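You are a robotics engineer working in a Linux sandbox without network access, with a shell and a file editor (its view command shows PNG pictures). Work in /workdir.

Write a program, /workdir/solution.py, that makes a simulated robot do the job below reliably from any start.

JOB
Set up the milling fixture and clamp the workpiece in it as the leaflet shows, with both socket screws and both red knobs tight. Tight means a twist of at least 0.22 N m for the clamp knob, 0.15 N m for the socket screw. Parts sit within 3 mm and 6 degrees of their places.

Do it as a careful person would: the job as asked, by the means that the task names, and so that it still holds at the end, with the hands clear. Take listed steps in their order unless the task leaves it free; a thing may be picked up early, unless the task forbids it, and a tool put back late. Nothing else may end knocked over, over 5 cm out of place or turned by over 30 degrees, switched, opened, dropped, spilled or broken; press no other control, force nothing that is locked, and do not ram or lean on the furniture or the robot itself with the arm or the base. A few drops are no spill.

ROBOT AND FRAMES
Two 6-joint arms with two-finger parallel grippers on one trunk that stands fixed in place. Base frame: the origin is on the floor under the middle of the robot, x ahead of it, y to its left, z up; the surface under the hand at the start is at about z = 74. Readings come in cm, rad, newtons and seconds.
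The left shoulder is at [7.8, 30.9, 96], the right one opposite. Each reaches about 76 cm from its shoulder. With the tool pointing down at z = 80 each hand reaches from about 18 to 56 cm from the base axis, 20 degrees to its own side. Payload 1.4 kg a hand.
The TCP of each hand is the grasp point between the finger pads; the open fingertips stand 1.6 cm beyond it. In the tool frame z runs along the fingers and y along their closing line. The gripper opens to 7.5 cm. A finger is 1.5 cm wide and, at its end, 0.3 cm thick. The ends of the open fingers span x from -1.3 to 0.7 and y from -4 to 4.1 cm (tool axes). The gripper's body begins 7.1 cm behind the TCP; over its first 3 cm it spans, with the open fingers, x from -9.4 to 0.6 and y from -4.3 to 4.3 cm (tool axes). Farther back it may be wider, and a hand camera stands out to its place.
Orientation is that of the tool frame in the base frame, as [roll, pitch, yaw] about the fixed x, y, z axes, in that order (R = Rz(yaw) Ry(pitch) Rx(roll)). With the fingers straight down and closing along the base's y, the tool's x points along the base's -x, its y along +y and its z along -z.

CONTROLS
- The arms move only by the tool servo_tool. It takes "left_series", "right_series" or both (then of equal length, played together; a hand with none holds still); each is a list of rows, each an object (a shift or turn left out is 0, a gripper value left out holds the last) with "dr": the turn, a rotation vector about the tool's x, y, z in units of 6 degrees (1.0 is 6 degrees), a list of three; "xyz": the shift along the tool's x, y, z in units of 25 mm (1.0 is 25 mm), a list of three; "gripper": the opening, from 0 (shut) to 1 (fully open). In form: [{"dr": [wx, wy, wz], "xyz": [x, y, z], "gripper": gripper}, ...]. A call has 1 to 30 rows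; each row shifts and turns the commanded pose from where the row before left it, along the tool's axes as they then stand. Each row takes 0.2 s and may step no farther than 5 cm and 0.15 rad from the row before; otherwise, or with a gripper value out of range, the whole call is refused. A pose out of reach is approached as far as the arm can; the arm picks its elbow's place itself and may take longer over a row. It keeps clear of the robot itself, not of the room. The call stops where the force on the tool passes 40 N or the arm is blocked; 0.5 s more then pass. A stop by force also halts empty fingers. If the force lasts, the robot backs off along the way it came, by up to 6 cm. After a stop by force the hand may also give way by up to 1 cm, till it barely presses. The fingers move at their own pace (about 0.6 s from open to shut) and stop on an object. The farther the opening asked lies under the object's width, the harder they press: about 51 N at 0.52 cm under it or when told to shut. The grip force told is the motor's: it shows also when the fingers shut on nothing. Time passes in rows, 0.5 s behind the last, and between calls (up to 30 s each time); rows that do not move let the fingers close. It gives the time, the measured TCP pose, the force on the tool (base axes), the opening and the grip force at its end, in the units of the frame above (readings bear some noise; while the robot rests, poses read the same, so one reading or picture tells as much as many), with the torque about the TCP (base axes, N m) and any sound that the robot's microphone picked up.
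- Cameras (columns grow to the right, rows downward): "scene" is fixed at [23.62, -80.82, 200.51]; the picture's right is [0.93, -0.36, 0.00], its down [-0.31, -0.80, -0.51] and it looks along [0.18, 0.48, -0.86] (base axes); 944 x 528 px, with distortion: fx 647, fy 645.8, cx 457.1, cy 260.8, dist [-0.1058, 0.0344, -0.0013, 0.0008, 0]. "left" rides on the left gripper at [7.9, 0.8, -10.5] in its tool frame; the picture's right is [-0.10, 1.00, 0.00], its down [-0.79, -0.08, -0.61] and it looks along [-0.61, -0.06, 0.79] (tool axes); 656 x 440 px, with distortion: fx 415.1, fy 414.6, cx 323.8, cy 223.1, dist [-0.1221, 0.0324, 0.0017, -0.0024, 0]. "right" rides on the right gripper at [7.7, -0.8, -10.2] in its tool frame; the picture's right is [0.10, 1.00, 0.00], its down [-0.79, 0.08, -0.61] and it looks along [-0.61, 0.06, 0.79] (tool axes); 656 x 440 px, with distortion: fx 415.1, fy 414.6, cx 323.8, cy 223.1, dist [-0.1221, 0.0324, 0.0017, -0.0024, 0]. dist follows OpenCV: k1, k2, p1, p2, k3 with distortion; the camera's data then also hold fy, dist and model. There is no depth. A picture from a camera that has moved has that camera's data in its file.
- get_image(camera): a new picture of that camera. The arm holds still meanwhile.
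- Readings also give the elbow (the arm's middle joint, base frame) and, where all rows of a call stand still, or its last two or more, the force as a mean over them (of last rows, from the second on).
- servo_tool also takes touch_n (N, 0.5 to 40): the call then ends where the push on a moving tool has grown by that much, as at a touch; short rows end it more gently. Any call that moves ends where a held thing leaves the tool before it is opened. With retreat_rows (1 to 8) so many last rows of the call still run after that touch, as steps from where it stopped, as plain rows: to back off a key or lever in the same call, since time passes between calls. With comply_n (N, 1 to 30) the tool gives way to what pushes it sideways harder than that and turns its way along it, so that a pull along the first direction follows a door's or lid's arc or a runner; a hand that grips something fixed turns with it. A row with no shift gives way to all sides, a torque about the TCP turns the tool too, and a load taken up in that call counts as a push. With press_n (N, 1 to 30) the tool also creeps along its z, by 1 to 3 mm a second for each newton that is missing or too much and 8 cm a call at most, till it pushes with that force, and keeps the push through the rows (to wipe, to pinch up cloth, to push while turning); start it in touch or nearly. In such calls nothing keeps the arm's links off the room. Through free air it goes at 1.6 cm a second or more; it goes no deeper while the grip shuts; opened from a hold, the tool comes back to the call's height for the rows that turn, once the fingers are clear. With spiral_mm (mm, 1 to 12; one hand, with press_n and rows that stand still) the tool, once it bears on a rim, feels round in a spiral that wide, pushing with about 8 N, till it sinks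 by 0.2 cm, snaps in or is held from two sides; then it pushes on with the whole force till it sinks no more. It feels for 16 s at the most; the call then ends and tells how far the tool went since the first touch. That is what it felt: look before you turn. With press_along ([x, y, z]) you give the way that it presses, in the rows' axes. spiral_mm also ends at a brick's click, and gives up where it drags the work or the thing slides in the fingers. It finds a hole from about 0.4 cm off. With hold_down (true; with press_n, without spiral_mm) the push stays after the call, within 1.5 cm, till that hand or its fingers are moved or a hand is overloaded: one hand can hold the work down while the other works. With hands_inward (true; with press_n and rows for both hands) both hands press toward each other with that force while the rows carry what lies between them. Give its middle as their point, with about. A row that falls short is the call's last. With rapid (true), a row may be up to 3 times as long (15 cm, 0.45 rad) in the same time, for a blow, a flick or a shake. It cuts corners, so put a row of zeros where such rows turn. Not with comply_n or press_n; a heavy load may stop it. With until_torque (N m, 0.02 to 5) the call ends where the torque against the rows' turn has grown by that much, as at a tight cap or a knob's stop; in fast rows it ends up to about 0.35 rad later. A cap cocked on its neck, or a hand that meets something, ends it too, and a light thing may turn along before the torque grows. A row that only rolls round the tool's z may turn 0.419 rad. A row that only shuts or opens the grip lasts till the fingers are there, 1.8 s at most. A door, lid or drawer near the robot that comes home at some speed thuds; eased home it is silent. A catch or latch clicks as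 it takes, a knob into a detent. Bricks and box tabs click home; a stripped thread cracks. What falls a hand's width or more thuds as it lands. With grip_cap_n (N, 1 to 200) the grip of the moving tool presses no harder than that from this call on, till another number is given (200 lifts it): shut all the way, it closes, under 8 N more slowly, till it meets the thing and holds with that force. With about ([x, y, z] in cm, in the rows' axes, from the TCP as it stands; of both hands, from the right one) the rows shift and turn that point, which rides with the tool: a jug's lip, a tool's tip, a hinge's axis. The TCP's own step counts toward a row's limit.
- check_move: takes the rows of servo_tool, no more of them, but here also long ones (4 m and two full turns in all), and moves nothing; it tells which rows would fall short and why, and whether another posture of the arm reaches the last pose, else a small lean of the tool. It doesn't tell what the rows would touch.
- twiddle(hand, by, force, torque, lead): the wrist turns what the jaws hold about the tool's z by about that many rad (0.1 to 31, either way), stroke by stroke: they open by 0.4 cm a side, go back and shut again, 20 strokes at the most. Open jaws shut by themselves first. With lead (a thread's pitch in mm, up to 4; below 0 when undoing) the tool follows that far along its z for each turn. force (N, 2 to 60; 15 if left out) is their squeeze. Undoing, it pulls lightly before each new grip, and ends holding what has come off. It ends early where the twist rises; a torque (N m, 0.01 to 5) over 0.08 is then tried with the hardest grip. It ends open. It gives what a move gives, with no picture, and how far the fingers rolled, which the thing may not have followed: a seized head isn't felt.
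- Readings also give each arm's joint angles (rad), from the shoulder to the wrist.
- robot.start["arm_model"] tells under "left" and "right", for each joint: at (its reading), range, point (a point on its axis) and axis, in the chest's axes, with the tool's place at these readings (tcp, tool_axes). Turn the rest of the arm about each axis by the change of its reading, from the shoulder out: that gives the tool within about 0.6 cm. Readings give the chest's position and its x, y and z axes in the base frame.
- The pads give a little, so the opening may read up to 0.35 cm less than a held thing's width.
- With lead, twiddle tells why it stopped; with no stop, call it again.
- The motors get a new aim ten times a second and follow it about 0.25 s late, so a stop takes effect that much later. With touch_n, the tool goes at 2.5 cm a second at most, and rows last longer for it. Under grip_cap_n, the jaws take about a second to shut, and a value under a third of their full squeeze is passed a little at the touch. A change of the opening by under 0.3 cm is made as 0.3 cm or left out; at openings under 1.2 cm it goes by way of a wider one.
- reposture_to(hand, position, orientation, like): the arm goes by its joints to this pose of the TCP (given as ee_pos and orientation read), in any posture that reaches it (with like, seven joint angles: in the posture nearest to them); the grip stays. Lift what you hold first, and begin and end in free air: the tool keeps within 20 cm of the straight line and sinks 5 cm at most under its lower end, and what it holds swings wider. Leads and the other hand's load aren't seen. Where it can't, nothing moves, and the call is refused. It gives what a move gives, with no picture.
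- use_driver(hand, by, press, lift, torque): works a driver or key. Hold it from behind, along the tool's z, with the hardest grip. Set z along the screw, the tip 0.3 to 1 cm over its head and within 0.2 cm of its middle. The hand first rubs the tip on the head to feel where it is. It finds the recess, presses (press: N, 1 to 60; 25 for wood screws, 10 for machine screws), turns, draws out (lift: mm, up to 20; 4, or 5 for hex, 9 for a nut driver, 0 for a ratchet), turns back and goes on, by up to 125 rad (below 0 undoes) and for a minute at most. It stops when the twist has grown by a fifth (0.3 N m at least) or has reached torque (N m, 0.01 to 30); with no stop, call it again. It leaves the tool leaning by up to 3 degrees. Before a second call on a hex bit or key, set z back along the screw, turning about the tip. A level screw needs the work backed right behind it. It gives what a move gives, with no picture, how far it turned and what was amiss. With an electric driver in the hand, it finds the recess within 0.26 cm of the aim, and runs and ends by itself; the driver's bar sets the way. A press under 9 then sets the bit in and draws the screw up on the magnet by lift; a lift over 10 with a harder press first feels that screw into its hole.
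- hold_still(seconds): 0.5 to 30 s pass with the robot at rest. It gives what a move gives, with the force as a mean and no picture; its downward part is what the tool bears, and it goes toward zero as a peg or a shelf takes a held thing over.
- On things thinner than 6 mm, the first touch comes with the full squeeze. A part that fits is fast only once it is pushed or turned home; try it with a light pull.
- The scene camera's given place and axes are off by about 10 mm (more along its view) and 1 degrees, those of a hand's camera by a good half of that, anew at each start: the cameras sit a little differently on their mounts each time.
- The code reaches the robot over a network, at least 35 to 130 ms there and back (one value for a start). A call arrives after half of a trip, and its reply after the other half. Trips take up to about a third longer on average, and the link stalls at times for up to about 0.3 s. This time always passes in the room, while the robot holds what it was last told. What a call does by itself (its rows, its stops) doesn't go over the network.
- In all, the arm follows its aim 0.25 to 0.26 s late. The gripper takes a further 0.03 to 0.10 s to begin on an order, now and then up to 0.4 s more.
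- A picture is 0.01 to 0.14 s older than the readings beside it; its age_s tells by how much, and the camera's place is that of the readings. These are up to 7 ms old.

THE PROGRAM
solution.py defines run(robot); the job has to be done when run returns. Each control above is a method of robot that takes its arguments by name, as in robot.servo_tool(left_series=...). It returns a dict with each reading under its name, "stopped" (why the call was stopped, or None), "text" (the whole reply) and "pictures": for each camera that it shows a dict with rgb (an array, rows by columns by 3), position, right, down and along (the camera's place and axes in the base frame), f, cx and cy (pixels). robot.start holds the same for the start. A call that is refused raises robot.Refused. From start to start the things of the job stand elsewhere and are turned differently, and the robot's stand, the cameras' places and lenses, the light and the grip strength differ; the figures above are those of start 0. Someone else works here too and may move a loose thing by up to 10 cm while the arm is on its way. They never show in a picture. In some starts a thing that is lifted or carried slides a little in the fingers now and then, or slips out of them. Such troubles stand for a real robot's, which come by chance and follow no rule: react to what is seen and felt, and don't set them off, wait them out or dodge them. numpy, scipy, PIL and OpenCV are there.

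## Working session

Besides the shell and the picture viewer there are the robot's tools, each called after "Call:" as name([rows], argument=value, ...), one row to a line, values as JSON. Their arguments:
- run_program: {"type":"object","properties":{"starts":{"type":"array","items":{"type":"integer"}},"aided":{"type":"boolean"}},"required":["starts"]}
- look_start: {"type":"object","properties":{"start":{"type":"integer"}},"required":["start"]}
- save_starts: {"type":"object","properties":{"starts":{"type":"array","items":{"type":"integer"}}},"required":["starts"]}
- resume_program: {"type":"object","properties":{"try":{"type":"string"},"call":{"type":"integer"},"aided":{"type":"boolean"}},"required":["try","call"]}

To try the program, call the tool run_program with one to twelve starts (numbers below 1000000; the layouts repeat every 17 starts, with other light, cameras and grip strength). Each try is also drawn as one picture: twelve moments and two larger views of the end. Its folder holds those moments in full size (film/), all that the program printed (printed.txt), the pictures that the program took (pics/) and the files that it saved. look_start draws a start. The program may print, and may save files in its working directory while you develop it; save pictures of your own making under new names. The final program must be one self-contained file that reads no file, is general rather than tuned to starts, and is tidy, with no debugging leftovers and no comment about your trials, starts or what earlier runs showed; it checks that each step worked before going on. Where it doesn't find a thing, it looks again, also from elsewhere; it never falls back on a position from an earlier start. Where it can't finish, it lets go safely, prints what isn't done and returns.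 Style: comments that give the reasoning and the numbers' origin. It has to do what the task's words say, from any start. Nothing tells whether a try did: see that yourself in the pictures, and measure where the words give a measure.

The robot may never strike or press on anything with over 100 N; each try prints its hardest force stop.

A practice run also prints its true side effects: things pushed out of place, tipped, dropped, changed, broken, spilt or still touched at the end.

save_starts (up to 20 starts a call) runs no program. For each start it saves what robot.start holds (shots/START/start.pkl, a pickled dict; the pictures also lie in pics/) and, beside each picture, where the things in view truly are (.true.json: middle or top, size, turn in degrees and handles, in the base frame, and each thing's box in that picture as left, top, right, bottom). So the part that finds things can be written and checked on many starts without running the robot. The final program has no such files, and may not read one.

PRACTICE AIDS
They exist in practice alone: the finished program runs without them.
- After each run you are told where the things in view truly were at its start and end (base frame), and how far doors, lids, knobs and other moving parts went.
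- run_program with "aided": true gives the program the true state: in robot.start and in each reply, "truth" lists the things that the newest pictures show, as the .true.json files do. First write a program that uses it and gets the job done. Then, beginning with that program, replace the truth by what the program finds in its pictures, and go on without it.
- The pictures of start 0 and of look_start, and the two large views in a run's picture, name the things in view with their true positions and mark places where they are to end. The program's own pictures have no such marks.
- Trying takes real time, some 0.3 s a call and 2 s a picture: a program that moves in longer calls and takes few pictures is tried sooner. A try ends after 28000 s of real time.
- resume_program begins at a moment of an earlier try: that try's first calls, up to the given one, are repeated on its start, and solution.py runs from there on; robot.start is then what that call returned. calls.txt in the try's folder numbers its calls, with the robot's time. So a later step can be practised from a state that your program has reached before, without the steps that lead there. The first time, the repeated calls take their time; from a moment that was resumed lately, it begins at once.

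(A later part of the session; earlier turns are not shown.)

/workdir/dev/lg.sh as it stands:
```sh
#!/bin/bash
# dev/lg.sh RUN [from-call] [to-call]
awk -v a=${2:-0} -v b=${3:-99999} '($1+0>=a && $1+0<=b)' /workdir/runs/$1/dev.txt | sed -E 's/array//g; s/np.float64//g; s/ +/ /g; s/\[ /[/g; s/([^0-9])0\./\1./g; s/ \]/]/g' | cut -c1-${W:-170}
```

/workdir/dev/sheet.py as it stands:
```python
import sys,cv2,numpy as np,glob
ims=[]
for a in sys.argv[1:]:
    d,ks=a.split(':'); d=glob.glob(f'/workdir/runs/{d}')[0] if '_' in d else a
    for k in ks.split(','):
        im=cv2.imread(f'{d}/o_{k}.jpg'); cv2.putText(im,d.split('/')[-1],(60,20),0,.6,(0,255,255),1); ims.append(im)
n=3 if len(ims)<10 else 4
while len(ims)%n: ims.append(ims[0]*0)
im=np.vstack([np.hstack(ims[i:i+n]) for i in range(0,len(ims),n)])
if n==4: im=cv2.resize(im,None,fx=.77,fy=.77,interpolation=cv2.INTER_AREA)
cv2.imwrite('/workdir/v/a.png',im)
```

Call:
run_program(starts=[72,73,75,77,78,79,80,82,91], aided=true)

```text
start 72: the program ran to its end; ended at 2617 s after 1405 calls; force stops 0; side effects: none; picture: runs/043_start72/film.png
truly, at the start (base frame, cm): rest button middle [61.3, 13.2, 75.2], turned 100.0 degrees; rest button middle [24.0, 21.3, 75.2], turned 17.0 degrees; shoulder pin middle [33.3, 5.3, 75.9], turned 175.0 degrees; shoulder pin middle [52.3, 21.8, 75.9], turned -83.0 degrees; heel post middle [29.3, 5.6, 76.1], turned 91.0 degrees; heel post middle [24.0, 4.1, 76.1], turned -130.0 degrees; tooling ball middle [26.4, 0.5, 76.1], turned 107.0 degrees; aluminum workpiece middle [51.4, 12.2, 74.9], turned -47.0 degrees; strap clamp middle [26.7, -8.2, 74.6], turned -78.0 degrees; thick washer middle [58.9, -23.0, 74.4], turned -52.0 degrees; strap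 clamp middle [37.0, -62.4, 74.6], turned 28.0 degrees; thick washer middle [42.5, -39.0, 74.4], turned 105.0 degrees; setting block middle [44.0, -29.3, 74.8], turned 10.0 degrees; clamp knob middle [30.2, -47.4, 75.2], turned 160.0 degrees; clamp knob middle [27.7, -23.8, 75.2], turned 19.0 degrees; socket screw middle [46.0, -53.1, 74.5], turned -29.0 degrees
truly, at the end (base frame, cm): shoulder pin middle [43.2, -6.2, 76.7], turned 115.0 degrees; shoulder pin middle [40.2, -13.8, 76.7], turned -129.0 degrees; heel post middle [41.7, -20.8, 76.9], turned -176.0 degrees; tooling ball middle [48.3, -15.8, 76.9], turned -1.0 degrees; aluminum workpiece middle [41.7, -10.0, 78.1], turned -90.0 degrees; strap clamp middle [41.6, -18.0, 79.6], turned -91.0 degrees; thick washer middle [41.6, -17.8, 80.6], turned -84.0 degrees; strap clamp middle [41.8, -1.9, 79.6], turned 90.0 degrees; thick washer middle [41.7, -2.2, 80.6], turned 105.0 degrees; setting block middle [48.2, -5.4, 76.8], turned 90.0 degrees; clamp knob middle [41.7, -2.2, 82.2], turned 159.0 degrees; clamp knob middle [41.7, -17.8, 82.2], turned -72.0 degrees; socket screw middle [48.3, -3.6, 76.9], turned -123.0 degrees; socket screw middle [48.3, -7.2, 76.9], turned -174.0 degrees
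The fixture is set up and the workpiece is clamped.

start 73: the program ran to its end; ended at 2902 s after 1572 calls; force stops 1, the hardest at 40 N; side effects: none; picture: runs/043_start73/film.png
truly, at the start (base frame, cm): rest button middle [31.7, 6.7, 75.2], turned 179.0 degrees; rest button middle [31.4, -19.8, 75.2], turned 24.0 degrees; shoulder pin middle [30.1, 2.6, 75.9], turned -107.0 degrees; shoulder pin middle [39.3, 36.7, 75.9], turned -80.0 degrees; heel post middle [46.4, 13.0, 76.1], turned 105.0 degrees; heel post middle [33.3, 11.6, 76.1], turned 69.0 degrees; tooling ball middle [58.9, -3.9, 76.1], turned 54.0 degrees; aluminum workpiece middle [54.6, 17.2, 74.9], turned -116.0 degrees; strap clamp middle [61.5, -31.5, 74.6], turned -46.0 degrees; thick washer middle [33.8, -48.8, 74.4], turned -158.0 degrees; strap clamp middle [39.6, -26.6, 74.6], turned -83.0 degrees; thick washer middle [28.3, -30.7, 74.4], turned 7.0 degrees; setting block middle [29.4, -41.1, 74.8], turned 98.0 degrees; clamp knob middle [41.9, -48.2, 75.2], turned 105.0 degrees; clamp knob middle [39.5, -35.5, 75.2], turned 40.0 degrees; socket screw middle [29.2, -11.1, 74.5], turned 175.0 degrees
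truly, at the end (base frame, cm): shoulder pin middle [43.2, -1.2, 76.7], turned -137.0 degrees; shoulder pin middle [40.2, -8.8, 76.7], turned 161.0 degrees; heel post middle [41.7, 5.8, 76.9], turned 75.0 degrees; heel post middle [41.7, -15.8, 76.9], turned 100.0 degrees; tooling ball middle [48.3, -10.8, 76.9], turned 54.0 degrees; aluminum workpiece middle [41.7, -5.0, 78.1], turned 90.0 degrees; strap clamp middle [41.7, -12.9, 79.6], turned -90.0 degrees; thick washer middle [41.7, 2.8, 80.6], turned -146.0 degrees; strap clamp middle [41.7, 3.0, 79.6], turned 90.0 degrees; thick washer middle [41.7, -12.8, 80.6], turned -53.0 degrees; setting block middle [48.3, -0.4, 76.8], turned -94.0 degrees; clamp knob middle [41.7, 2.8, 82.2], turned -152.0 degrees; clamp knob middle [41.7, -12.8, 82.2], turned -26.0 degrees; socket screw middle [48.3, 1.4, 76.9], turned 31.0 degrees; socket screw middle [48.3, -2.2, 76.9], turned -111.0 degrees; yellow hex key middle [50.2, -35.6, 79.5], turned -7.0 degrees
The fixture is set up and the workpiece is clamped.

start 75: the program ran to its end; ended at 2811 s after 1573 calls; force stops 1, the hardest at 40 N; side effects: none; picture: runs/043_start75/film.png
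truly, at the start (base frame, cm): rest button middle [51.4, 29.3, 75.2], turned 86.0 degrees; rest button middle [59.6, 22.4, 75.2], turned 135.0 degrees; shoulder pin middle [33.3, 5.7, 75.9], turned -114.0 degrees; shoulder pin middle [32.1, 30.7, 75.9], turned -14.0 degrees; heel post middle [50.5, 24.7, 76.1], turned -106.0 degrees; heel post middle [38.0, 6.3, 76.1], turned -26.0 degrees; tooling ball middle [30.6, 22.5, 76.1], turned 44.0 degrees; aluminum workpiece middle [63.8, 13.6, 74.9], turned 54.0 degrees; strap clamp middle [34.8, -23.9, 74.6], turned 159.0 degrees; thick washer middle [45.2, -32.1, 74.4], turned -47.0 degrees; strap clamp middle [33.1, -32.7, 74.6], turned 0.0 degrees; thick washer middle [50.0, -53.5, 74.4], turned -105.0 degrees; setting block middle [36.5, -8.7, 74.8], turned 105.0 degrees; clamp knob middle [37.9, -42.2, 75.2], turned -172.0 degrees; clamp knob middle [39.1, -56.1, 75.2], turned 78.0 degrees; socket screw middle [47.9, -39.0, 74.5], turned 121.0 degrees
truly, at the end (base frame, cm): shoulder pin middle [48.2, -6.2, 76.7], turned -142.0 degrees; heel post middle [46.7, 0.8, 76.9], turned 176.0 degrees; heel post middle [46.7, -20.8, 76.9], turned 19.0 degrees; tooling ball middle [53.3, -15.8, 76.9], turned 0.0 degrees; aluminum workpiece middle [46.7, -10.0, 78.1], turned -90.0 degrees; strap clamp middle [46.6, -18.0, 79.6], turned -90.0 degrees; thick washer middle [46.7, -2.2, 80.6], turned 43.0 degrees; strap clamp middle [46.7, -1.9, 79.6], turned 90.0 degrees; thick washer middle [46.7, -17.8, 80.6], turned -77.0 degrees; setting block middle [53.4, -5.4, 76.8], turned 90.0 degrees; clamp knob middle [46.7, -17.8, 82.2], turned 155.0 degrees; clamp knob middle [46.7, -2.2, 82.2], turned 139.0 degrees; socket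 screw middle [53.3, -3.6, 76.9], turned -136.0 degrees; socket screw middle [53.3, -7.2, 76.9], turned -105.0 degrees; yellow hex key middle [56.3, -43.5, 79.5], turned 5.0 degrees
The fixture is set up and the workpiece is clamped.

start 77: the program ran to its end; ended at 2713 s after 1751 calls; force stops 4, the hardest at 47 N; side effects: none; picture: runs/043_start77/film.png
truly, at the start (base frame, cm): rest button middle [44.1, 15.7, 75.2], turned -60.0 degrees; rest button middle [36.7, 0.1, 75.2], turned -71.0 degrees; shoulder pin middle [55.7, 22.1, 75.9], turned 135.0 degrees; shoulder pin middle [61.6, 10.7, 75.9], turned -131.0 degrees; heel post middle [36.9, 24.0, 76.1], turned 145.0 degrees; heel post middle [35.3, 30.4, 76.1], turned 138.0 degrees; tooling ball middle [35.8, 34.4, 76.1], turned -30.0 degrees; aluminum workpiece middle [66.5, 20.6, 74.9], turned 119.0 degrees; strap clamp middle [42.7, -20.5, 74.6], turned 158.0 degrees; thick washer middle [68.7, -11.8, 74.4], turned -102.0 degrees; strap clamp middle [38.2, 6.6, 74.6], turned -154.0 degrees; thick washer middle [49.3, -32.6, 74.4], turned -120.0 degrees; setting block middle [51.8, -20.1, 74.8], turned 166.0 degrees; clamp knob middle [36.4, -50.3, 75.2], turned 159.0 degrees; clamp knob middle [42.4, -11.6, 75.2], turned 87.0 degrees; socket screw middle [55.6, -53.5, 74.5], turned -103.0 degrees
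truly, at the end (base frame, cm): rest button middle [44.1, 15.7, 75.2], turned -60.0 degrees; rest button middle [36.7, 0.1, 75.2], turned -71.0 degrees; shoulder pin middle [55.7, 22.1, 75.9], turned 135.0 degrees; shoulder pin middle [61.6, 10.7, 75.9], turned -131.0 degrees; heel post middle [36.9, 24.0, 76.1], turned 145.0 degrees; heel post middle [35.3, 30.4, 76.1], turned 138.0 degrees; tooling ball middle [35.8, 34.4, 76.1], turned -30.0 degrees; aluminum workpiece middle [66.5, 20.6, 74.9], turned 119.0 degrees; strap clamp middle [42.7, -20.5, 74.6], turned 158.0 degrees; thick washer middle [68.7, -11.8, 74.4], turned -102.0 degrees; strap clamp middle [38.2, 6.6, 74.6], turned -154.0 degrees; thick washer middle [49.3, -32.6, 74.4], turned -120.0 degrees; setting block middle [56.8, 2.5, 76.8], turned -73.0 degrees; clamp knob middle [36.4, -50.3, 75.2], turned 159.0 degrees; clamp knob middle [42.4, -11.6, 75.2], turned 87.0 degrees; socket screw middle [58.3, 6.4, 77.2], turned -31.0 degrees
Giving up: the setting block couldn't be fitted
Not done: fit the setting block, fit the socket screw, fit the socket screw, fit the shoulder pin, fit the shoulder pin, fit the rest button, fit the rest button, fit the tooling ball, fit the heel post, fit the heel post, fit the workpiece, fit the strap clamp, fit the strap clamp, fit the washer, fit the washer, fit the clamp knob, fit the clamp knob

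start 78: the program ran to its end; ended at 3134 s after 1794 calls; force stops 1, the hardest at 40 N; side effects: none; picture: runs/043_start78/film.png
truly, at the start (base frame, cm): rest button middle [38.0, 21.2, 75.9], turned 88.0 degrees; rest button middle [59.8, -3.4, 75.2], turned 57.0 degrees; shoulder pin middle [37.5, 38.7, 75.9], turned -43.0 degrees; shoulder pin middle [29.5, 30.7, 75.9], turned -140.0 degrees; heel post middle [40.1, 43.8, 76.1], turned -101.0 degrees; heel post middle [62.4, 13.1, 76.1], turned 163.0 degrees; tooling ball middle [32.5, -2.7, 76.1], turned 100.0 degrees; aluminum workpiece middle [63.7, 27.1, 74.9], turned 124.0 degrees; strap clamp middle [38.1, -33.1, 74.6], turned -174.0 degrees; thick washer middle [33.3, -24.2, 74.4], turned 122.0 degrees; strap clamp middle [31.1, -12.6, 74.6], turned -105.0 degrees; thick washer middle [42.2, -26.2, 74.4], turned -21.0 degrees; setting block middle [38.6, -47.3, 74.8], turned 154.0 degrees; clamp knob middle [44.6, -56.8, 75.2], turned -172.0 degrees; clamp knob middle [60.6, -20.6, 75.2], turned 158.0 degrees; socket screw middle [35.9, -12.0, 74.5], turned 165.0 degrees
truly, at the end (base frame, cm): shoulder pin middle [48.2, -1.2, 76.7], turned -57.0 degrees; heel post middle [46.7, 5.8, 76.9], turned 94.0 degrees; heel post middle [46.7, -15.8, 76.9], turned 162.0 degrees; tooling ball middle [53.3, -10.8, 76.9], turned 41.0 degrees; aluminum workpiece middle [46.7, -5.0, 78.1], turned 90.0 degrees; strap clamp middle [46.7, -13.1, 79.6], turned -90.0 degrees; thick washer middle [46.7, -12.8, 80.6], turned -168.0 degrees; strap clamp middle [46.8, 3.0, 79.6], turned 89.0 degrees; thick washer middle [46.7, 2.7, 80.6], turned -36.0 degrees; setting block middle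 [53.2, -0.4, 76.8], turned 89.0 degrees; clamp knob middle [46.7, 2.8, 82.2], turned -98.0 degrees; clamp knob middle [46.7, -12.8, 82.2], turned 88.0 degrees; socket screw middle [53.3, 1.4, 76.9], turned -139.0 degrees; socket screw middle [53.3, -2.2, 76.9], turned -103.0 degrees; yellow hex key middle [51.9, -42.9, 79.5], turned -20.0 degrees
The fixture is set up and the workpiece is clamped.

start 79: the program ran to its end; ended at 2754 s after 1565 calls; force stops 0; side effects: none; picture: runs/043_start79/film.png
truly, at the start (base frame, cm): rest button middle [52.2, 49.7, 75.2], turned -152.0 degrees; rest button middle [29.8, 37.1, 75.2], turned 149.0 degrees; shoulder pin middle [46.2, 27.9, 76.7], turned -120.0 degrees; shoulder pin middle [47.9, 54.4, 75.9], turned 139.0 degrees; heel post middle [32.7, 7.2, 76.1], turned -118.0 degrees; heel post middle [55.7, 41.0, 76.1], turned -139.0 degrees; tooling ball middle [34.1, 11.7, 76.1], turned 87.0 degrees; aluminum workpiece middle [54.9, 31.6, 74.9], turned 93.0 degrees; strap clamp middle [37.5, -42.7, 74.6], turned -67.0 degrees; thick washer middle [36.5, -29.4, 74.4], turned 83.0 degrees; strap clamp middle [33.0, -2.1, 74.6], turned 0.0 degrees; thick washer middle [33.2, -33.9, 74.4], turned -126.0 degrees; setting block middle [61.5, 10.5, 74.8], turned 37.0 degrees; clamp knob middle [41.3, -14.5, 75.2], turned -65.0 degrees; clamp knob middle [47.8, -35.3, 75.2], turned 16.0 degrees; socket screw middle [64.8, -13.8, 74.5], turned -86.0 degrees
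truly, at the end (base frame, cm): shoulder pin middle [48.2, 8.8, 76.7], turned 63.0 degrees; heel post middle [46.7, 15.8, 76.9], turned -105.0 degrees; tooling ball middle [53.3, -0.8, 76.9], turned 59.0 degrees; aluminum workpiece middle [46.7, 5.0, 78.1], turned -90.0 degrees; strap clamp middle [46.7, -2.9, 79.6], turned -91.0 degrees; thick washer middle [46.7, 12.8, 80.6], turned -173.0 degrees; strap clamp middle [46.7, 13.0, 79.6], turned 90.0 degrees; thick washer middle [46.7, -2.8, 80.6], turned -158.0 degrees; setting block middle [53.2, 9.7, 76.8], turned 90.0 degrees; clamp knob middle [46.7, 12.8, 82.2], turned -30.0 degrees; clamp knob middle [46.7, -2.8, 82.2], turned 103.0 degrees; socket screw middle [53.3, 11.4, 76.9], turned 54.0 degrees; socket screw middle [53.3, 7.8, 76.9], turned 151.0 degrees; plug block middle [41.5, 32.8, 75.0], turned -96.0 degrees
The fixture is set up and the workpiece is clamped.

start 80: the program ran to its end; ended at 1261 s after 663 calls; force stops 0; side effects: none; picture: runs/043_start80/film.png
truly, at the start (base frame, cm): rest button middle [37.7, 4.6, 75.2], turned 160.0 degrees; rest button middle [52.5, 7.6, 74.8], turned -33.0 degrees; shoulder pin middle [35.8, 8.0, 75.9], turned -180.0 degrees; shoulder pin middle [43.1, -10.4, 75.9], turned -14.0 degrees; heel post middle [52.9, 11.4, 76.1], turned 94.0 degrees; heel post middle [37.4, 24.8, 76.1], turned 36.0 degrees; tooling ball middle [62.9, 17.5, 76.1], turned -143.0 degrees; aluminum workpiece middle [78.4, 12.0, 74.9], turned 80.0 degrees; strap clamp middle [39.9, -42.3, 74.6], turned 20.0 degrees; thick washer middle [48.3, -53.7, 74.4], turned 51.0 degrees; strap clamp middle [55.3, -54.5, 74.6], turned 79.0 degrees; thick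 washer middle [37.3, -6.3, 74.4], turned -15.0 degrees; setting block middle [46.7, -31.7, 74.8], turned -35.0 degrees; clamp knob middle [48.0, -38.7, 75.2], turned 44.0 degrees; clamp knob middle [68.0, -23.5, 75.2], turned 145.0 degrees; socket screw middle [56.2, -28.6, 74.5], turned 83.0 degrees
truly, at the end (base frame, cm): rest button middle [37.7, 4.6, 75.2], turned 160.0 degrees; rest button middle [52.5, 7.6, 74.8], turned -33.0 degrees; shoulder pin middle [35.8, 8.0, 75.9], turned -180.0 degrees; shoulder pin middle [43.1, -10.4, 75.9], turned -14.0 degrees; heel post middle [52.9, 11.4, 76.1], turned 94.0 degrees; heel post middle [37.4, 24.8, 76.1], turned 36.0 degrees; tooling ball middle [62.9, 17.5, 76.1], turned -143.0 degrees; aluminum workpiece middle [78.4, 12.0, 74.9], turned 80.0 degrees; strap clamp middle [39.9, -42.3, 74.6], turned 20.0 degrees; thick washer middle [48.3, -53.7, 74.4], turned 51.0 degrees; strap clamp middle [55.3, -54.5, 74.6], turned 79.0 degrees; thick washer middle [37.3, -6.3, 74.4], turned -15.0 degrees; setting block middle [58.4, -5.1, 76.8], turned -96.0 degrees; clamp knob middle [48.0, -38.7, 75.2], turned 44.0 degrees; clamp knob middle [68.0, -23.5, 75.2], turned 145.0 degrees; socket screw middle [58.5, -3.4, 77.5], turned -117.0 degrees
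Giving up: the socket screw couldn't be fitted
Not done: tighten the socket screw, fit the socket screw, fit the shoulder pin, fit the shoulder pin, fit the rest button, fit the rest button, fit the tooling ball, fit the heel post, fit the heel post, fit the workpiece, fit the strap clamp, fit the strap clamp, fit the washer, fit the washer, fit the clamp knob, fit the clamp knob

start 82: the program ran to its end; ended at 4197 s after 2529 calls; force stops 0; side effects: none; picture: runs/043_start82/film.png
truly, at the start (base frame, cm): rest button middle [40.8, 3.4, 75.2], turned 159.0 degrees; shoulder pin middle [36.8, 4.9, 75.9], turned 180.0 degrees; shoulder pin middle [72.2, -3.0, 75.9], turned -116.0 degrees; heel post middle [42.3, -11.5, 76.1], turned -60.0 degrees; heel post middle [66.9, 23.1, 76.1], turned 36.0 degrees; tooling ball middle [67.0, -8.9, 76.1], turned 107.0 degrees; aluminum workpiece middle [58.7, 13.2, 74.9], turned -172.0 degrees; strap clamp middle [42.7, -34.8, 74.6], turned -88.0 degrees; thick washer middle [36.5, -57.3, 74.4], turned -139.0 degrees; strap clamp middle [54.2, -58.8, 74.6], turned 29.0 degrees; thick washer middle [37.6, -15.8, 74.4], turned -159.0 degrees; setting block middle [42.5, -24.2, 74.8], turned -96.0 degrees; clamp knob middle [46.0, -49.9, 75.2], turned -90.0 degrees; clamp knob middle [54.7, -48.1, 75.2], turned -116.0 degrees; socket screw middle [50.7, -37.4, 74.5], turned -79.0 degrees; socket screw middle [42.5, -44.5, 74.5], turned -170.0 degrees
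truly, at the end (base frame, cm): heel post middle [51.7, -20.8, 76.9], turned 65.0 degrees; tooling ball middle [58.3, -15.8, 76.9], turned 111.0 degrees; aluminum workpiece middle [51.7, -10.0, 78.1], turned 89.0 degrees; strap clamp middle [51.7, -1.9, 79.6], turned 90.0 degrees; thick washer middle [51.6, -17.9, 80.6], turned -35.0 degrees; strap clamp middle [51.7, -17.9, 79.6], turned -90.0 degrees; thick washer middle [51.7, -2.2, 80.6], turned -102.0 degrees; setting block middle [58.4, -5.5, 76.8], turned -89.0 degrees; clamp knob middle [51.7, -2.2, 82.2], turned -45.0 degrees; clamp knob middle [51.7, -17.8, 82.2], turned -145.0 degrees; socket screw middle [58.3, -7.2, 76.9], turned 44.0 degrees; socket screw middle [58.3, -3.6, 76.9], turned 106.0 degrees
The fixture is set up and the workpiece is clamped.

start 91: the program ran to its end; ended at 4045 s after 2331 calls; force stops 0; side effects: none; picture: runs/043_start91/film.png
truly, at the start (base frame, cm): rest button middle [52.3, 26.7, 75.2], turned -98.0 degrees; rest button middle [34.6, 35.2, 75.2], turned -111.0 degrees; shoulder pin middle [58.7, 26.7, 75.9], turned 33.0 degrees; shoulder pin middle [40.2, -0.6, 75.9], turned -42.0 degrees; heel post middle [63.6, 5.0, 74.8], turned 85.0 degrees; heel post middle [57.4, 36.3, 76.1], turned 25.0 degrees; tooling ball middle [36.7, 29.4, 76.1], turned 116.0 degrees; aluminum workpiece middle [67.6, 14.1, 74.9], turned 172.0 degrees; strap clamp middle [40.7, -44.0, 74.6], turned -12.0 degrees; thick washer middle [42.5, -23.3, 74.4], turned 142.0 degrees; strap clamp middle [34.6, -10.9, 74.6], turned 76.0 degrees; thick washer middle [49.5, -46.2, 74.4], turned -63.0 degrees; setting block middle [72.4, -33.7, 74.8], turned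 35.0 degrees; clamp knob middle [42.1, -10.7, 75.2], turned -9.0 degrees; clamp knob middle [39.1, -30.9, 75.2], turned 108.0 degrees; socket screw middle [49.9, -23.9, 74.5], turned -88.0 degrees
truly, at the end (base frame, cm): shoulder pin middle [53.2, -1.2, 76.7], turned -27.0 degrees; heel post middle [51.7, -15.8, 76.9], turned -133.0 degrees; heel post middle [51.7, 5.8, 76.9], turned -65.0 degrees; tooling ball middle [58.3, -10.8, 76.9], turned 27.0 degrees; aluminum workpiece middle [51.7, -4.9, 78.1], turned 90.0 degrees; strap clamp middle [51.6, -13.0, 79.6], turned -90.0 degrees; thick washer middle [51.7, -12.7, 80.6], turned -156.0 degrees; strap clamp middle [51.7, 3.0, 79.6], turned 90.0 degrees; thick washer middle [51.7, 2.8, 80.6], turned -35.0 degrees; setting block middle [58.3, -0.5, 76.8], turned 91.0 degrees; clamp knob middle [51.7, 2.8, 82.2], turned 19.0 degrees; clamp knob middle [51.7, -12.8, 82.2], turned 158.0 degrees; socket screw middle [58.3, 1.4, 76.9], turned -144.0 degrees; socket screw middle [58.3, -2.2, 76.9], turned 149.0 degrees
The fixture is set up and the workpiece is clamped.
```

```bash
cd /workdir; wc -l runs/043_start{77,80}/dev.txt; W=170 dev/lg.sh 043_start80 | cut -c1-170 | head -150
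```

```text
  258 runs/043_start77/dev.txt
  118 runs/043_start80/dev.txt
  376 total
 140 225 survey knob:.81 knob:.80 post:.75 post:.75 asher:.74 block:.73 block:.71 clamp:.68 utton:.66 clamp:.66 screw:.64 x key:.64 block:.60 r pin:.57 asher:.56 screw:.5
 140 225 == ck 140 setting block
 147 272 sight setting block right cost 2.3 r0 lean 36 q [.87 .87 .34] off [.31 -.05 .03] ERR[.16 -.04 .03] y-35 t0 #1
 153 283 grip miss [.05 . .09] opening 5.91
 159 294 hand .92 [-.14 .29 -.93] reg 136 .69 [-.11 -.13 -.02] at [-.11 -.49 .88] ERR[.28 -.09 -.12] y-90 t1 #2
 164 301 poise 5 [-.06 -.01] [1.1 .1 -.1] 1.10
 165 303 probe [-.05 -.04 -.03] [-2.7 -.8 2.7]
 167 304 hand .88 [-.05 .06 -.25] reg 0 .00 [-.11 -.13 -.02] at ERR[.4 -.13 -.11] y-90 t2 #3
 169 306 hand .89 [. -. .02] reg 119 .72 [-.11 -.1 -.03] at [.01 .02 -.03] ERR[.41 -.1 -.13] y-90 t2 #4
 169 306 square [-.05 .02 .] -.02
 177 318 check .88 [-.38 -.08] -.41 ERR[.02 .02 .] y-90 t0 #5
 180 322 check .89 [-.37 -.09] -.21 ERR[.03 .01 .] y-90 t0 #6
 183 325 check .90 [-.36 -.07] -.59 ERR[.04 .03 .] y-90 t0 #7
 188 333 sight setting block right cost 2.6 r0 lean 36 q [.83 .76 .71] off [-.01 -.02 .] ERR[.03 . .] y-90 t0 #8
 194 343 grip miss [.04 -.13 -.05] opening 5.88
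 200 352 hand .90 [-.24 .33 -1.35] reg 128 .67 [-.04 -.08 .01] at [.15 -.34 .73] ERR[.34 -.04 -.07] y-90 t1 #9
 202 354 poise 2 [.02 .] [.4 .1 .2] .78
 203 356 probe [.01 -.03 -.06] [-2.6 -1.4 2.4]
 205 358 hand .78 [-.01 .01 -.13] reg 0 .00 [-.04 -.08 .01] at ERR[.41 -.03 -.14] y-90 t1 #10
 207 360 hand .83 [.01 -.02 .05] reg 122 .71 [-.12 -.07 -.01] at [-.08 -.02 -.06] ERR[.32 -.03 -.16] y-90 t1 #11
 207 360 square [-.21 -.02 .] .33
 215 370 hand .81 [-.05 .09 .1] reg 117 .68 [-.12 -.06 -.02] at [.11 -.03 -.05] ERR[.31 -.04 -.15] y-90 t1 #12
 215 370 square [.01 -.03 .] .24
 223 381 check .89 [-.15 -.02] .18 ERR[.05 -.02 .] y-90 t0 #13
 223 381 == ck 223 socket screw
 228 396 sight socket screw right cost 15.1 r1 lean 27 q [.65 .65 .27] off [.08 -.01 .04] ERR[-.07 -.05 .15] y83 t82 #14
 233 405 grip miss [.19 -.1 .13] opening 1.17
 238 413 hand .00 [. . .] reg 0 .00 [-.04 -.01 .] at ERR[. .09 .18] y23 t82 #15
 240 417 laid [.04 .01 .04 -.01 . -.]
 250 435 sight socket screw right cost 6.2 r0 lean 39 q [.77 .77 .49] off [.17 .02 -.] ERR[.31 .03 .09] y23 t82 #16
 256 444 grip miss [.05 .03 .11] opening 1.16
 262 456 hand .69 [-.01 .07 -.3] reg 126 .72 [-.09 -.1 -.] at [-.44 -.17 1.67] ERR[-.13 -.07 .07] y-106 t1 #17
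 267 463 poise 5 [-.02 -.02] [.4 .4 .1] 2.36
 269 464 hand .70 [-.01 .02 -.18] reg 105 .76 [-.07 -.07 .05] at [.46 .29 2.17] ERR[-.08 -.04 .07] y-106 t1 #18
 269 464 poise 0 [-.03 -.] [.4 .3 -.] 2.43
 270 467 probe [-.28 -.09 .98] [-1.3 -.1 .3] S[-.2 -.1 .9]t0 B[-.2 . -.]y0t0
 275 474 stair 4 [-.24 -.1 .47] [-1.2 -.5 -.2] S[-.2 -.1 .4]t0 B[-.1 . -.]y-2t0
 277 476 hand .00 [. . .] reg 115 .68 [-.04 -.1 .01] at [-.25 -.13 -1.18] ERR[-.03 -.04 .02] y-107 t0 #19
 281 481 stair 3 [.08 .08 .59] [.1 -.1 .4] S[.1 .2 .6]t1 B[-. .1 -.]y-4t0
 283 482 hand .00 [. . .] reg 113 .68 [-.07 -.08 -.03] at [. .11 -1.04] ERR[-.09 -.02 .06] y-107 t1 #20
 288 489 let go S[.2 .2 .]t6 B[.1 .3 -.]y-6t0
 290 490 check .64 [.25 .3] .00 ERR[.05 .1 -.1] y-117 t6 #21
 293 494 block .87 [.12 .35] 1.00 ERR[.01 .05 -.02] y-96 t0 #22
 293 494 == ck 293 socket screw
 298 512 sight socket screw right slide 27.6 lean 58 q [.75 .75 .19] off [.53 -.34 -.08] ERR[.22 -.16 .03] y-53 t81 #23
 303 521 pressed [-.11 -.09 -.09] [-3.3 2.8 4.]
 305 528 slid [-10.25 -10.25 .] [-10.11 -10.24 .1] [3. -1.5 -.4] want [10.05 -49.37] -.00
 309 533 sight socket screw right slide 27.6 lean 58 q [.04 .02 .01] off [4.49 3.2 .99] ERR[-6.02 -4.93 1.09] y-61 t82 #24
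 329 561 survey screw:.69[19. -41.5]
 334 577 sight socket screw right slide 25.6 lean 63 q [.78 .78 .24] off [.37 -.12 -.07] ERR[.24 -.13 .03] y-61 t82 #25
 341 589 pressed [.12 .04 .62] [-2.7 .4 .9]
 343 596 slid [-12.56 -7.25 .] [-12.54 -7.25 -.04] [2.7 -.5 -1.8] want [7.98 -47.56] .00
 347 601 sight socket screw right slide 25.6 lean 63 q [.21 .06 .05] off [-2.62 .61 .16] ERR[-13.77 -5.01 .26] y-56 t82 #26
 364 628 survey screw:.66[17.8 -42.8]
 370 645 sight socket screw right slide 24.2 lean 50 q [.79 .79 .31] off [.52 -.21 -.04] ERR[.32 -.14 .06] y-56 t82 #27
 378 663 sight socket screw right slide 25.0 lean 63 q [.78 .78 .22] off [-.01 .02 -.05] ERR[.32 -.12 .01] y-56 t82 #28
 385 675 pressed [-.07 .09 .56] [-.2 .6 -.5]
 386 682 slid [-12.56 -7.25 .] [-12.28 -7.47 .32] [2.7 -.8 -1.8] want [7.3 -49.05] .00
 390 686 sight socket screw right slide 25.0 lean 64 q [.09 .07 .06] off [-1.73 1.91 .04] ERR[-12.33 -5.14 .1] y-40 t82 #29
 406 710 survey screw:.64[16.6 -43.]
 412 724 sight socket screw right slide 22.2 lean 54 q [.78 .78 .23] off [.44 -.26 -.06] ERR[.25 -.23 .04] y-40 t82 #30
 421 737 pressed [-.13 .04 -.07] [-3.6 .8 1.9]
 422 742 slid [-10.14 -2.72 .] [-10.16 -2.71 .07] [2.8 -.7 -1.6] want [7.91 -44.42] -.00
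 426 746 sight socket screw right slide 22.2 lean 54 q [.29 .2 .06] off [-3.33 -1.81 .19] ERR[-8.87 -3.37 .29] y153 t81 #31
 443 776 survey screw:.63[12.3 -43.9]
 448 792 sight socket screw right cost 20.2 r1 lean 42 q [.63 .63 .19] off [.34 -.17 -.03] ERR[.14 -.08 .07] y153 t81 #32
 455 804 grip miss [-.19 -.19 .03] opening .68
 464 822 sight socket screw right cost 22.8 r1 lean 42 q [.67 .5 .23] off [.52 1.16 .05] ERR[.25 -.11 .12] y153 t81 #33
 469 835 sight socket screw right cost 24.5 r1 lean 43 q [.7 .7 .19] off [.06 .01 .01] ERR[.32 -.1 .13] y153 t81 #34
 475 844 grip miss [-.27 -.23 -.06] opening .68
 483 862 sight socket screw right cost 26.0 r1 lean 42 q [.65 .52 .19] off [-.25 1.12 .15] ERR[-.14 -.19 .28] y154 t81 #35
 489 878 sight socket screw right cost 26.5 r1 lean 42 q [.64 .62 .2] off [-.16 .03 -.02] ERR[-.3 -.16 .26] y154 t81 #36
 494 886 grip miss [.35 .03 .19] opening .68
 502 905 sight socket screw right cost 27.9 r1 lean 42 q [.73 .34 .23] off [.61 1.33 -.16] ERR[.11 -.13 .11] y150 t81 #37
 507 922 sight socket screw right cost 29.0 r1 lean 41 q [.54 .54 .2] off [-.54 .03 .06] ERR[-.43 -.1 .17] y150 t81 #38
 512 931 grip miss [.53 .05 .21] opening .66
 521 952 sight socket screw right cost 30.4 r1 lean 43 q [.68 .25 .19] off [.48 1.41 .08] ERR[-.25 -.09 .24] y155 t81 #39
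 526 968 sight socket screw right cost 23.6 r1 lean 48 q [.73 .72 .21] off [.39 -. -.17] ERR[.13 -.09 .07] y155 t81 #40
 533 979 grip miss [-.36 -.21 .1] opening .69
 542 1000 sight socket screw right cost 26.3 r1 lean 48 q [.67 .57 .23] off [-.18 .91 .11] ERR[-.05 -.18 .18] y172 t81 #41
 547 1018 sight socket screw right cost 26.4 r1 lean 48 q [.7 .7 .19] off [-.22 . .03] ERR[-.26 -.18 .21] y172 t81 #42
 553 1028 grip miss [-.11 . -.04] opening .68
 562 1049 sight socket screw right cost 27.7 r1 lean 48 q [.67 .5 .21] off [-.36 1.18 .01] ERR[-.22 -.3 .23] y172 t81 #43
 567 1060 sight socket screw right slide 23.4 lean 54 q [.49 .33 .22] off [.39 .17 -.2] ERR[.16 -.14 .03] y172 t81 #44
 571 1068 pressed [-.2 .13 .06] [-2.3 .1 3.2]
 572 1072 slid [-7.1 -4.1 .] [-7. -4.18 .12] [3.3 -1.1 -1.1] want [6.32 -39.05] -.00
 576 1077 sight socket screw right slide 23.4 lean 55 q [.62 .27 .19] off [2.32 1.49 -.07] ERR[-.56 -.12 .15] y13 t82 #45
 581 1084 sight socket screw right slide 21.0 lean 38 q [.64 .64 .2] off [.68 .08 -.09] ERR[.11 -.04 .07] y13 t82 #46
 585 1092 pressed [-.1 .17 .01] [-.9 -.5 2.]
 586 1096 slid [-2.75 -4.76 .] [-2.21 -4.45 .56] [.4 -.5 -.8] want [6.66 -41.77] .00
 589 1099 sight socket screw right slide 21.0 lean 39 q [.58 .18 .18] off [1.25 2.08 -.09] ERR[-.22 -.07 .07] y-2 t82 #47
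 595 1119 sight socket screw right cost 18.4 r1 lean 31 q [.73 .73 .19] off [.26 .03 .01] ERR[.05 -.04 .08] y-2 t82 #48
 600 1127 grip miss [-.08 -.09 .01] opening .00
 608 1147 sight socket screw right cost 19.4 r1 lean 30 q [.68 .19 .1] off [3.59 1.17 .02] ERR[.14 -.07 .1] y63 t81 #49
 614 1165 sight socket screw right cost 31.6 r1 lean 48 q [.64 .63 .19] off [-.05 -.02 -.08] ERR[.09 -.09 .02] y63 t81 #50
 620 1174 grip miss [-.23 -.08 .02] opening .69
 628 1195 sight socket screw right cost 36.4 r1 lean 50 q [.69 .22 .1] off [-1.54 .86 .03] ERR[.14 -.03 .05] y178 t82 #51
 634 1208 sight socket screw right slide 20.3 lean 42 q [.64 .64 .19] off [-. -.04 -.02] ERR[.14 -.07 .03] y178 t82 #52
 640 1217 pressed [-.06 .02 .3] [-1. 1. .9]
 641 1222 slid [-4.25 -7.36 .] [-4.21 -7.35 -.11] [-2.2 2.2 1.1] want [6.53 -44.6] .00
 645 1227 sight socket screw right slide 20.3 lean 43 q [.26 .08 .08] off [-1.93 -1.37 -.05] ERR[-4.09 -6.52 .] y157 t82 #53
 661 1252 survey screw:.67[8.5 -41.]
 661 1252 Traceback (most recent call last):
 File "solution.py", line 2801, in run
 job.work()
 ~~~~~~~~^^
 File "solution.py", line 2770, in work
 self.mount_block()
 ~~~~~~~~~~~~~~~~^^
 File "solution.py", line 2740, in mount_block
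 self.fill(seat)
 ~~~~~~~~~^^^^^^
 File "solution.py", line 2726, in fill
 raise Trouble(f"the {seat.shape.name} couldn't be fitted")
<run_path>.Trouble: the socket screw couldn't be fitted

 661 1252 == ck 661 end
99999 CPU 266 rss 431 route:19/110 send:2/310 viewpoints:1/19 match_holes:1/42 solve:1/4 find_leaflet:2/1 LOG:2/104 survey:47/6 checkpoint:0/4 sources:3/280 fetch:0/252 p
```

```bash
cd /workdir && grep -E 'TROUBLE|STOPPED' runs/043_*/dev.txt | cut -c1-150 | sed 's/runs.043_start//; s/.dev.txt//'
```

```text
72:1202   2218 TROUBLE the clamp knob won't go in
73:1079   1943 TROUBLE the strap clamp won't go in
73:1174   2105     STOPPED stopped in row 1 (right hand): the force on the tool passed its limit at 40 N (the readings are from 
75: 451    744     STOPPED stopped in row 1 (right hand): the force on the tool passed its limit at 40 N (the readings are from 
75: 560    930     STOPPED stopped in row 5 (right hand): the held thing left the tool; the commanded pose is now the measured o
75: 575    953     STOPPED stopped in row 6 (right hand): the held thing left the tool; the commanded pose is now the measured o
75: 589    974     STOPPED stopped in row 5 (right hand): the held thing left the tool; the commanded pose is now the measured o
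75: 603    997     STOPPED stopped in row 8 (right hand): the held thing left the tool; the commanded pose is now the measured o
75: 712   1211     STOPPED stopped in row 4 (right hand): the held thing left the tool; the commanded pose is now the measured o
75: 723   1231     STOPPED stopped in row 8 (right hand): the held thing left the tool; the commanded pose is now the measured o
75: 877   1511     STOPPED stopped in row 8 (right hand): the arm was blocked; the commanded pose is now the measured one
77: 394    674 TROUBLE the setting block doesn't stay in its place
77: 409    705     STOPPED stopped in row 9 (left hand): the held thing left the tool; the commanded pose is now the measured on
77: 409    705 TROUBLE the socket screw slipped out of the fingers
77: 533    876 TROUBLE the hand doesn't settle over its aim
77: 581    950 TROUBLE the hand doesn't settle over its aim
77: 585    961     STOPPED stopped in row 6 (left hand): the held thing left the tool; the commanded pose is now the measured on
77: 585    961 TROUBLE the setting block slipped out of the fingers
77: 633   1032 TROUBLE the hand doesn't settle over its aim
77: 680   1105 TROUBLE the hand doesn't settle over its aim
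77: 743   1194 TROUBLE the hand doesn't settle over its aim
77: 788   1264 TROUBLE the hand doesn't settle over its aim
77: 833   1334 TROUBLE the hand doesn't settle over its aim
77: 878   1404 TROUBLE the hand doesn't settle over its aim
77: 946   1507 TROUBLE the hand doesn't settle over its aim
77: 994   1582 TROUBLE the hand doesn't settle over its aim
77:1073   1689 TROUBLE the hand doesn't settle over its aim
77:1118   1763 TROUBLE the hand doesn't settle over its aim
77:1165   1835 TROUBLE the hand doesn't settle over its aim
77:1213   1908 TROUBLE the hand doesn't settle over its aim
77:1258   1977 TROUBLE the hand doesn't settle over its aim
77:1288   2028     STOPPED stopped in row 12 (left hand): the held thing left the tool; the commanded pose is now the measured o
77:1288   2028 TROUBLE the setting block slipped out of the fingers
77:1339   2105 TROUBLE the hand doesn't settle over its aim
77:1384   2175 TROUBLE the hand doesn't settle over its aim
77:1477   2306 TROUBLE the hand doesn't settle over its aim
77:1537   2390 TROUBLE the hand doesn't settle over its aim
77:1581   2457 TROUBLE the hand doesn't settle over its aim
77:1627   2527 TROUBLE the hand doesn't settle over its aim
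77:1719   2657 TROUBLE the hand doesn't settle over its aim
77:1721   2661     STOPPED stopped in row 10 (left hand): the force on the tool passed its limit at 44 N (the readings are from 
77:1722   2662 TROUBLE travel stopped
77:1724   2665     STOPPED stopped in row 8 (left hand): the force on the tool passed its limit at 47 N (the readings are from a
77:1725   2666 TROUBLE travel stopped
77:1727   2670     STOPPED stopped in row 7 (left hand): the force on the tool passed its limit at 45 N (the readings are from a
77:1728   2670 TROUBLE travel stopped
77:1730   2674     STOPPED stopped in row 8 (left hand): the force on the tool passed its limit at 40 N (the readings are from a
77:1731   2674 TROUBLE travel stopped
77:1733   2678     STOPPED stopped in row 8 (left hand): the held thing left the tool; the commanded pose is now the measured on
77:1733   2678 TROUBLE the setting block slipped out of the fingers
78: 346    563 TROUBLE the socket screw won't go in
78: 466    756     STOPPED stopped in row 2 (left hand): the force on the tool passed its limit at 40 N (the readings are from a
82: 399    636 TROUBLE the setting block doesn't stay in its place
82: 500    818     STOPPED stopped in row 7 (right hand): the held thing left the tool; the commanded pose is now the measured o
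82: 500    818 TROUBLE the socket screw slipped out of the fingers
82: 681   1098 TROUBLE the socket screw won't go in
82:1121   1788     STOPPED stopped in row 4 (right hand): the held thing left the tool; the commanded pose is now the measured o
82:1348   2161     STOPPED stopped in row 5 (right hand): the held thing left the tool; the commanded pose is now the measured o
82:1446   2325     STOPPED stopped in row 15 (right hand): the held thing left the tool; the commanded pose is now the measured 
82:1446   2325 TROUBLE the rest button slipped out of the fingers
91: 725   1246     STOPPED stopped in row 9 (left hand): the held thing left the tool; the commanded pose is now the measured on
91: 740   1267     STOPPED stopped in row 8 (left hand): the held thing left the tool; the commanded pose is now the measured on
91: 756   1290     STOPPED stopped in row 9 (left hand): the held thing left the tool; the commanded pose is now the measured on
91: 768   1310     STOPPED stopped in row 9 (left hand): the held thing left the tool; the commanded pose is now the measured on
91: 780   1330     STOPPED stopped in row 9 (left hand): the held thing left the tool; the commanded pose is now the measured on
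91: 793   1351     STOPPED stopped in row 9 (left hand): the held thing left the tool; the commanded pose is now the measured on
91: 807   1373     STOPPED stopped in row 8 (left hand): the held thing left the tool; the commanded pose is now the measured on
91: 819   1391     STOPPED stopped in row 6 (left hand): the held thing left the tool; the commanded pose is now the measured on
91:1106   1862     STOPPED stopped in row 1 (right hand): the held thing left the tool; the commanded pose is now the measured o
91:1253   2106     STOPPED stopped in row 6 (left hand): the held thing left the tool; the commanded pose is now the measured on
91:1253   2106 TROUBLE the rest button slipped out of the fingers
91:1379   2326 TROUBLE the rest button won't go in
91:1563   2661     STOPPED stopped in row 7 (right hand): the held thing left the tool; the commanded pose is now the measured o
91:1563   2661 TROUBLE the heel post slipped out of the fingers
```

```bash
cd /workdir && python3 dev/sheet.py 043_start80:32,34,36,40,42,48 && cat dev/tips.py && ls runs/043_start80 | grep -v '^[ov]_' | head -30
```

```text
"""python3 dev/tips.py RUN a b [thing]: calibrated tip point, lowest corner, lead per call (whole runs only)"""
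from data import *
import glob,re
run,a,b=sys.argv[1],int(sys.argv[2]),int(sys.argv[3]); key=sys.argv[4] if len(sys.argv)>4 else None
st,log=pickle.load(open(f'/workdir/runs/{run}/log.pkl','rb'))
cks=sorted(int(re.findall(r'ck_(\d+)',f)[0]) for f in glob.glob(f'/workdir/runs/{run}/ck_*.pkl'))
c=ck(run,cks[0]); arms={x.side:x for x in c.arms}
total=len(open(f'/workdir/runs/{run}/calls.txt').read().strip().split('\n')); n=total-sum(not isinstance(x[2],str) for x in log)
if n<=0:
    n=0
    for x in c.arms: x.note(st); x.aim=x.reading
for x in c.arms: x.shift=x.shift*0
o=-c.arms[0].stand[:3,:3].T@c.arms[0].stand[:3,3]; o=min((np.r_[x-.3,y,76] for x,y in ORIGIN.values()),key=lambda p:norm(p-o))
cmd={s:arms[s].chain.tool(arms[s].aim) for s in arms}
for name,k,y in log:
    if isinstance(y,str): continue
    n+=1
    if name=='reposture_to': s=k['hand']; cmd[s]=pose(k['position'],Rotation.from_euler('xyz',k['orientation']).as_matrix())
    elif name=='servo_tool':
        s='left' if 'left_series' in k else 'right'
        for r in k[s+'_series']: cmd[s]=cmd[s]@pose(np.array(r.get('xyz',[0,0,0]))*2.5,rot(np.array(r.get('dr',[0,0,0]))*rad(6)))
    else: continue
    A=arms[s]; A.note(y)
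    if y['stopped'] or 'out of reach' in y['text']: cmd[s]=A.chain.tool(A.reading)
    A.aim=A.chain.angles(cmd[s])
    if a<=n<=b:
        T=A.tool(); extra=[l for l in y['text'].split('\n') if not l.startswith(('t:','left_','right_','chest','right joints','left joints','stops so'))]
        print(n,s[0],len(k.get(s+'_series',[])),apply(T,[[0,0,1.3]])[0],'low %.2f'%apply(T,corners((-.7,.7),(-A.opening/2,A.opening/2),[1.6]))[:,2].min(),((A.aim-A.reading)*1e3).round().astype(int),'F',A.force[2],A.opening,
          *[f"{(np.array(t['centre'])-o).round(1)}{t['yaw']:.0f}/{t['tilt']}" for t in y.get('truth',[]) if key and key in t['name']],' '.join(extra)[-110:])
calls.txt
ck_140.pkl
ck_223.pkl
ck_293.pkl
ck_661.pkl
dev.txt
film
film.png
log.pkl
pics
printed.txt
search_329.pkl
search_364.pkl
search_406.pkl
search_443.pkl
solution.py
```

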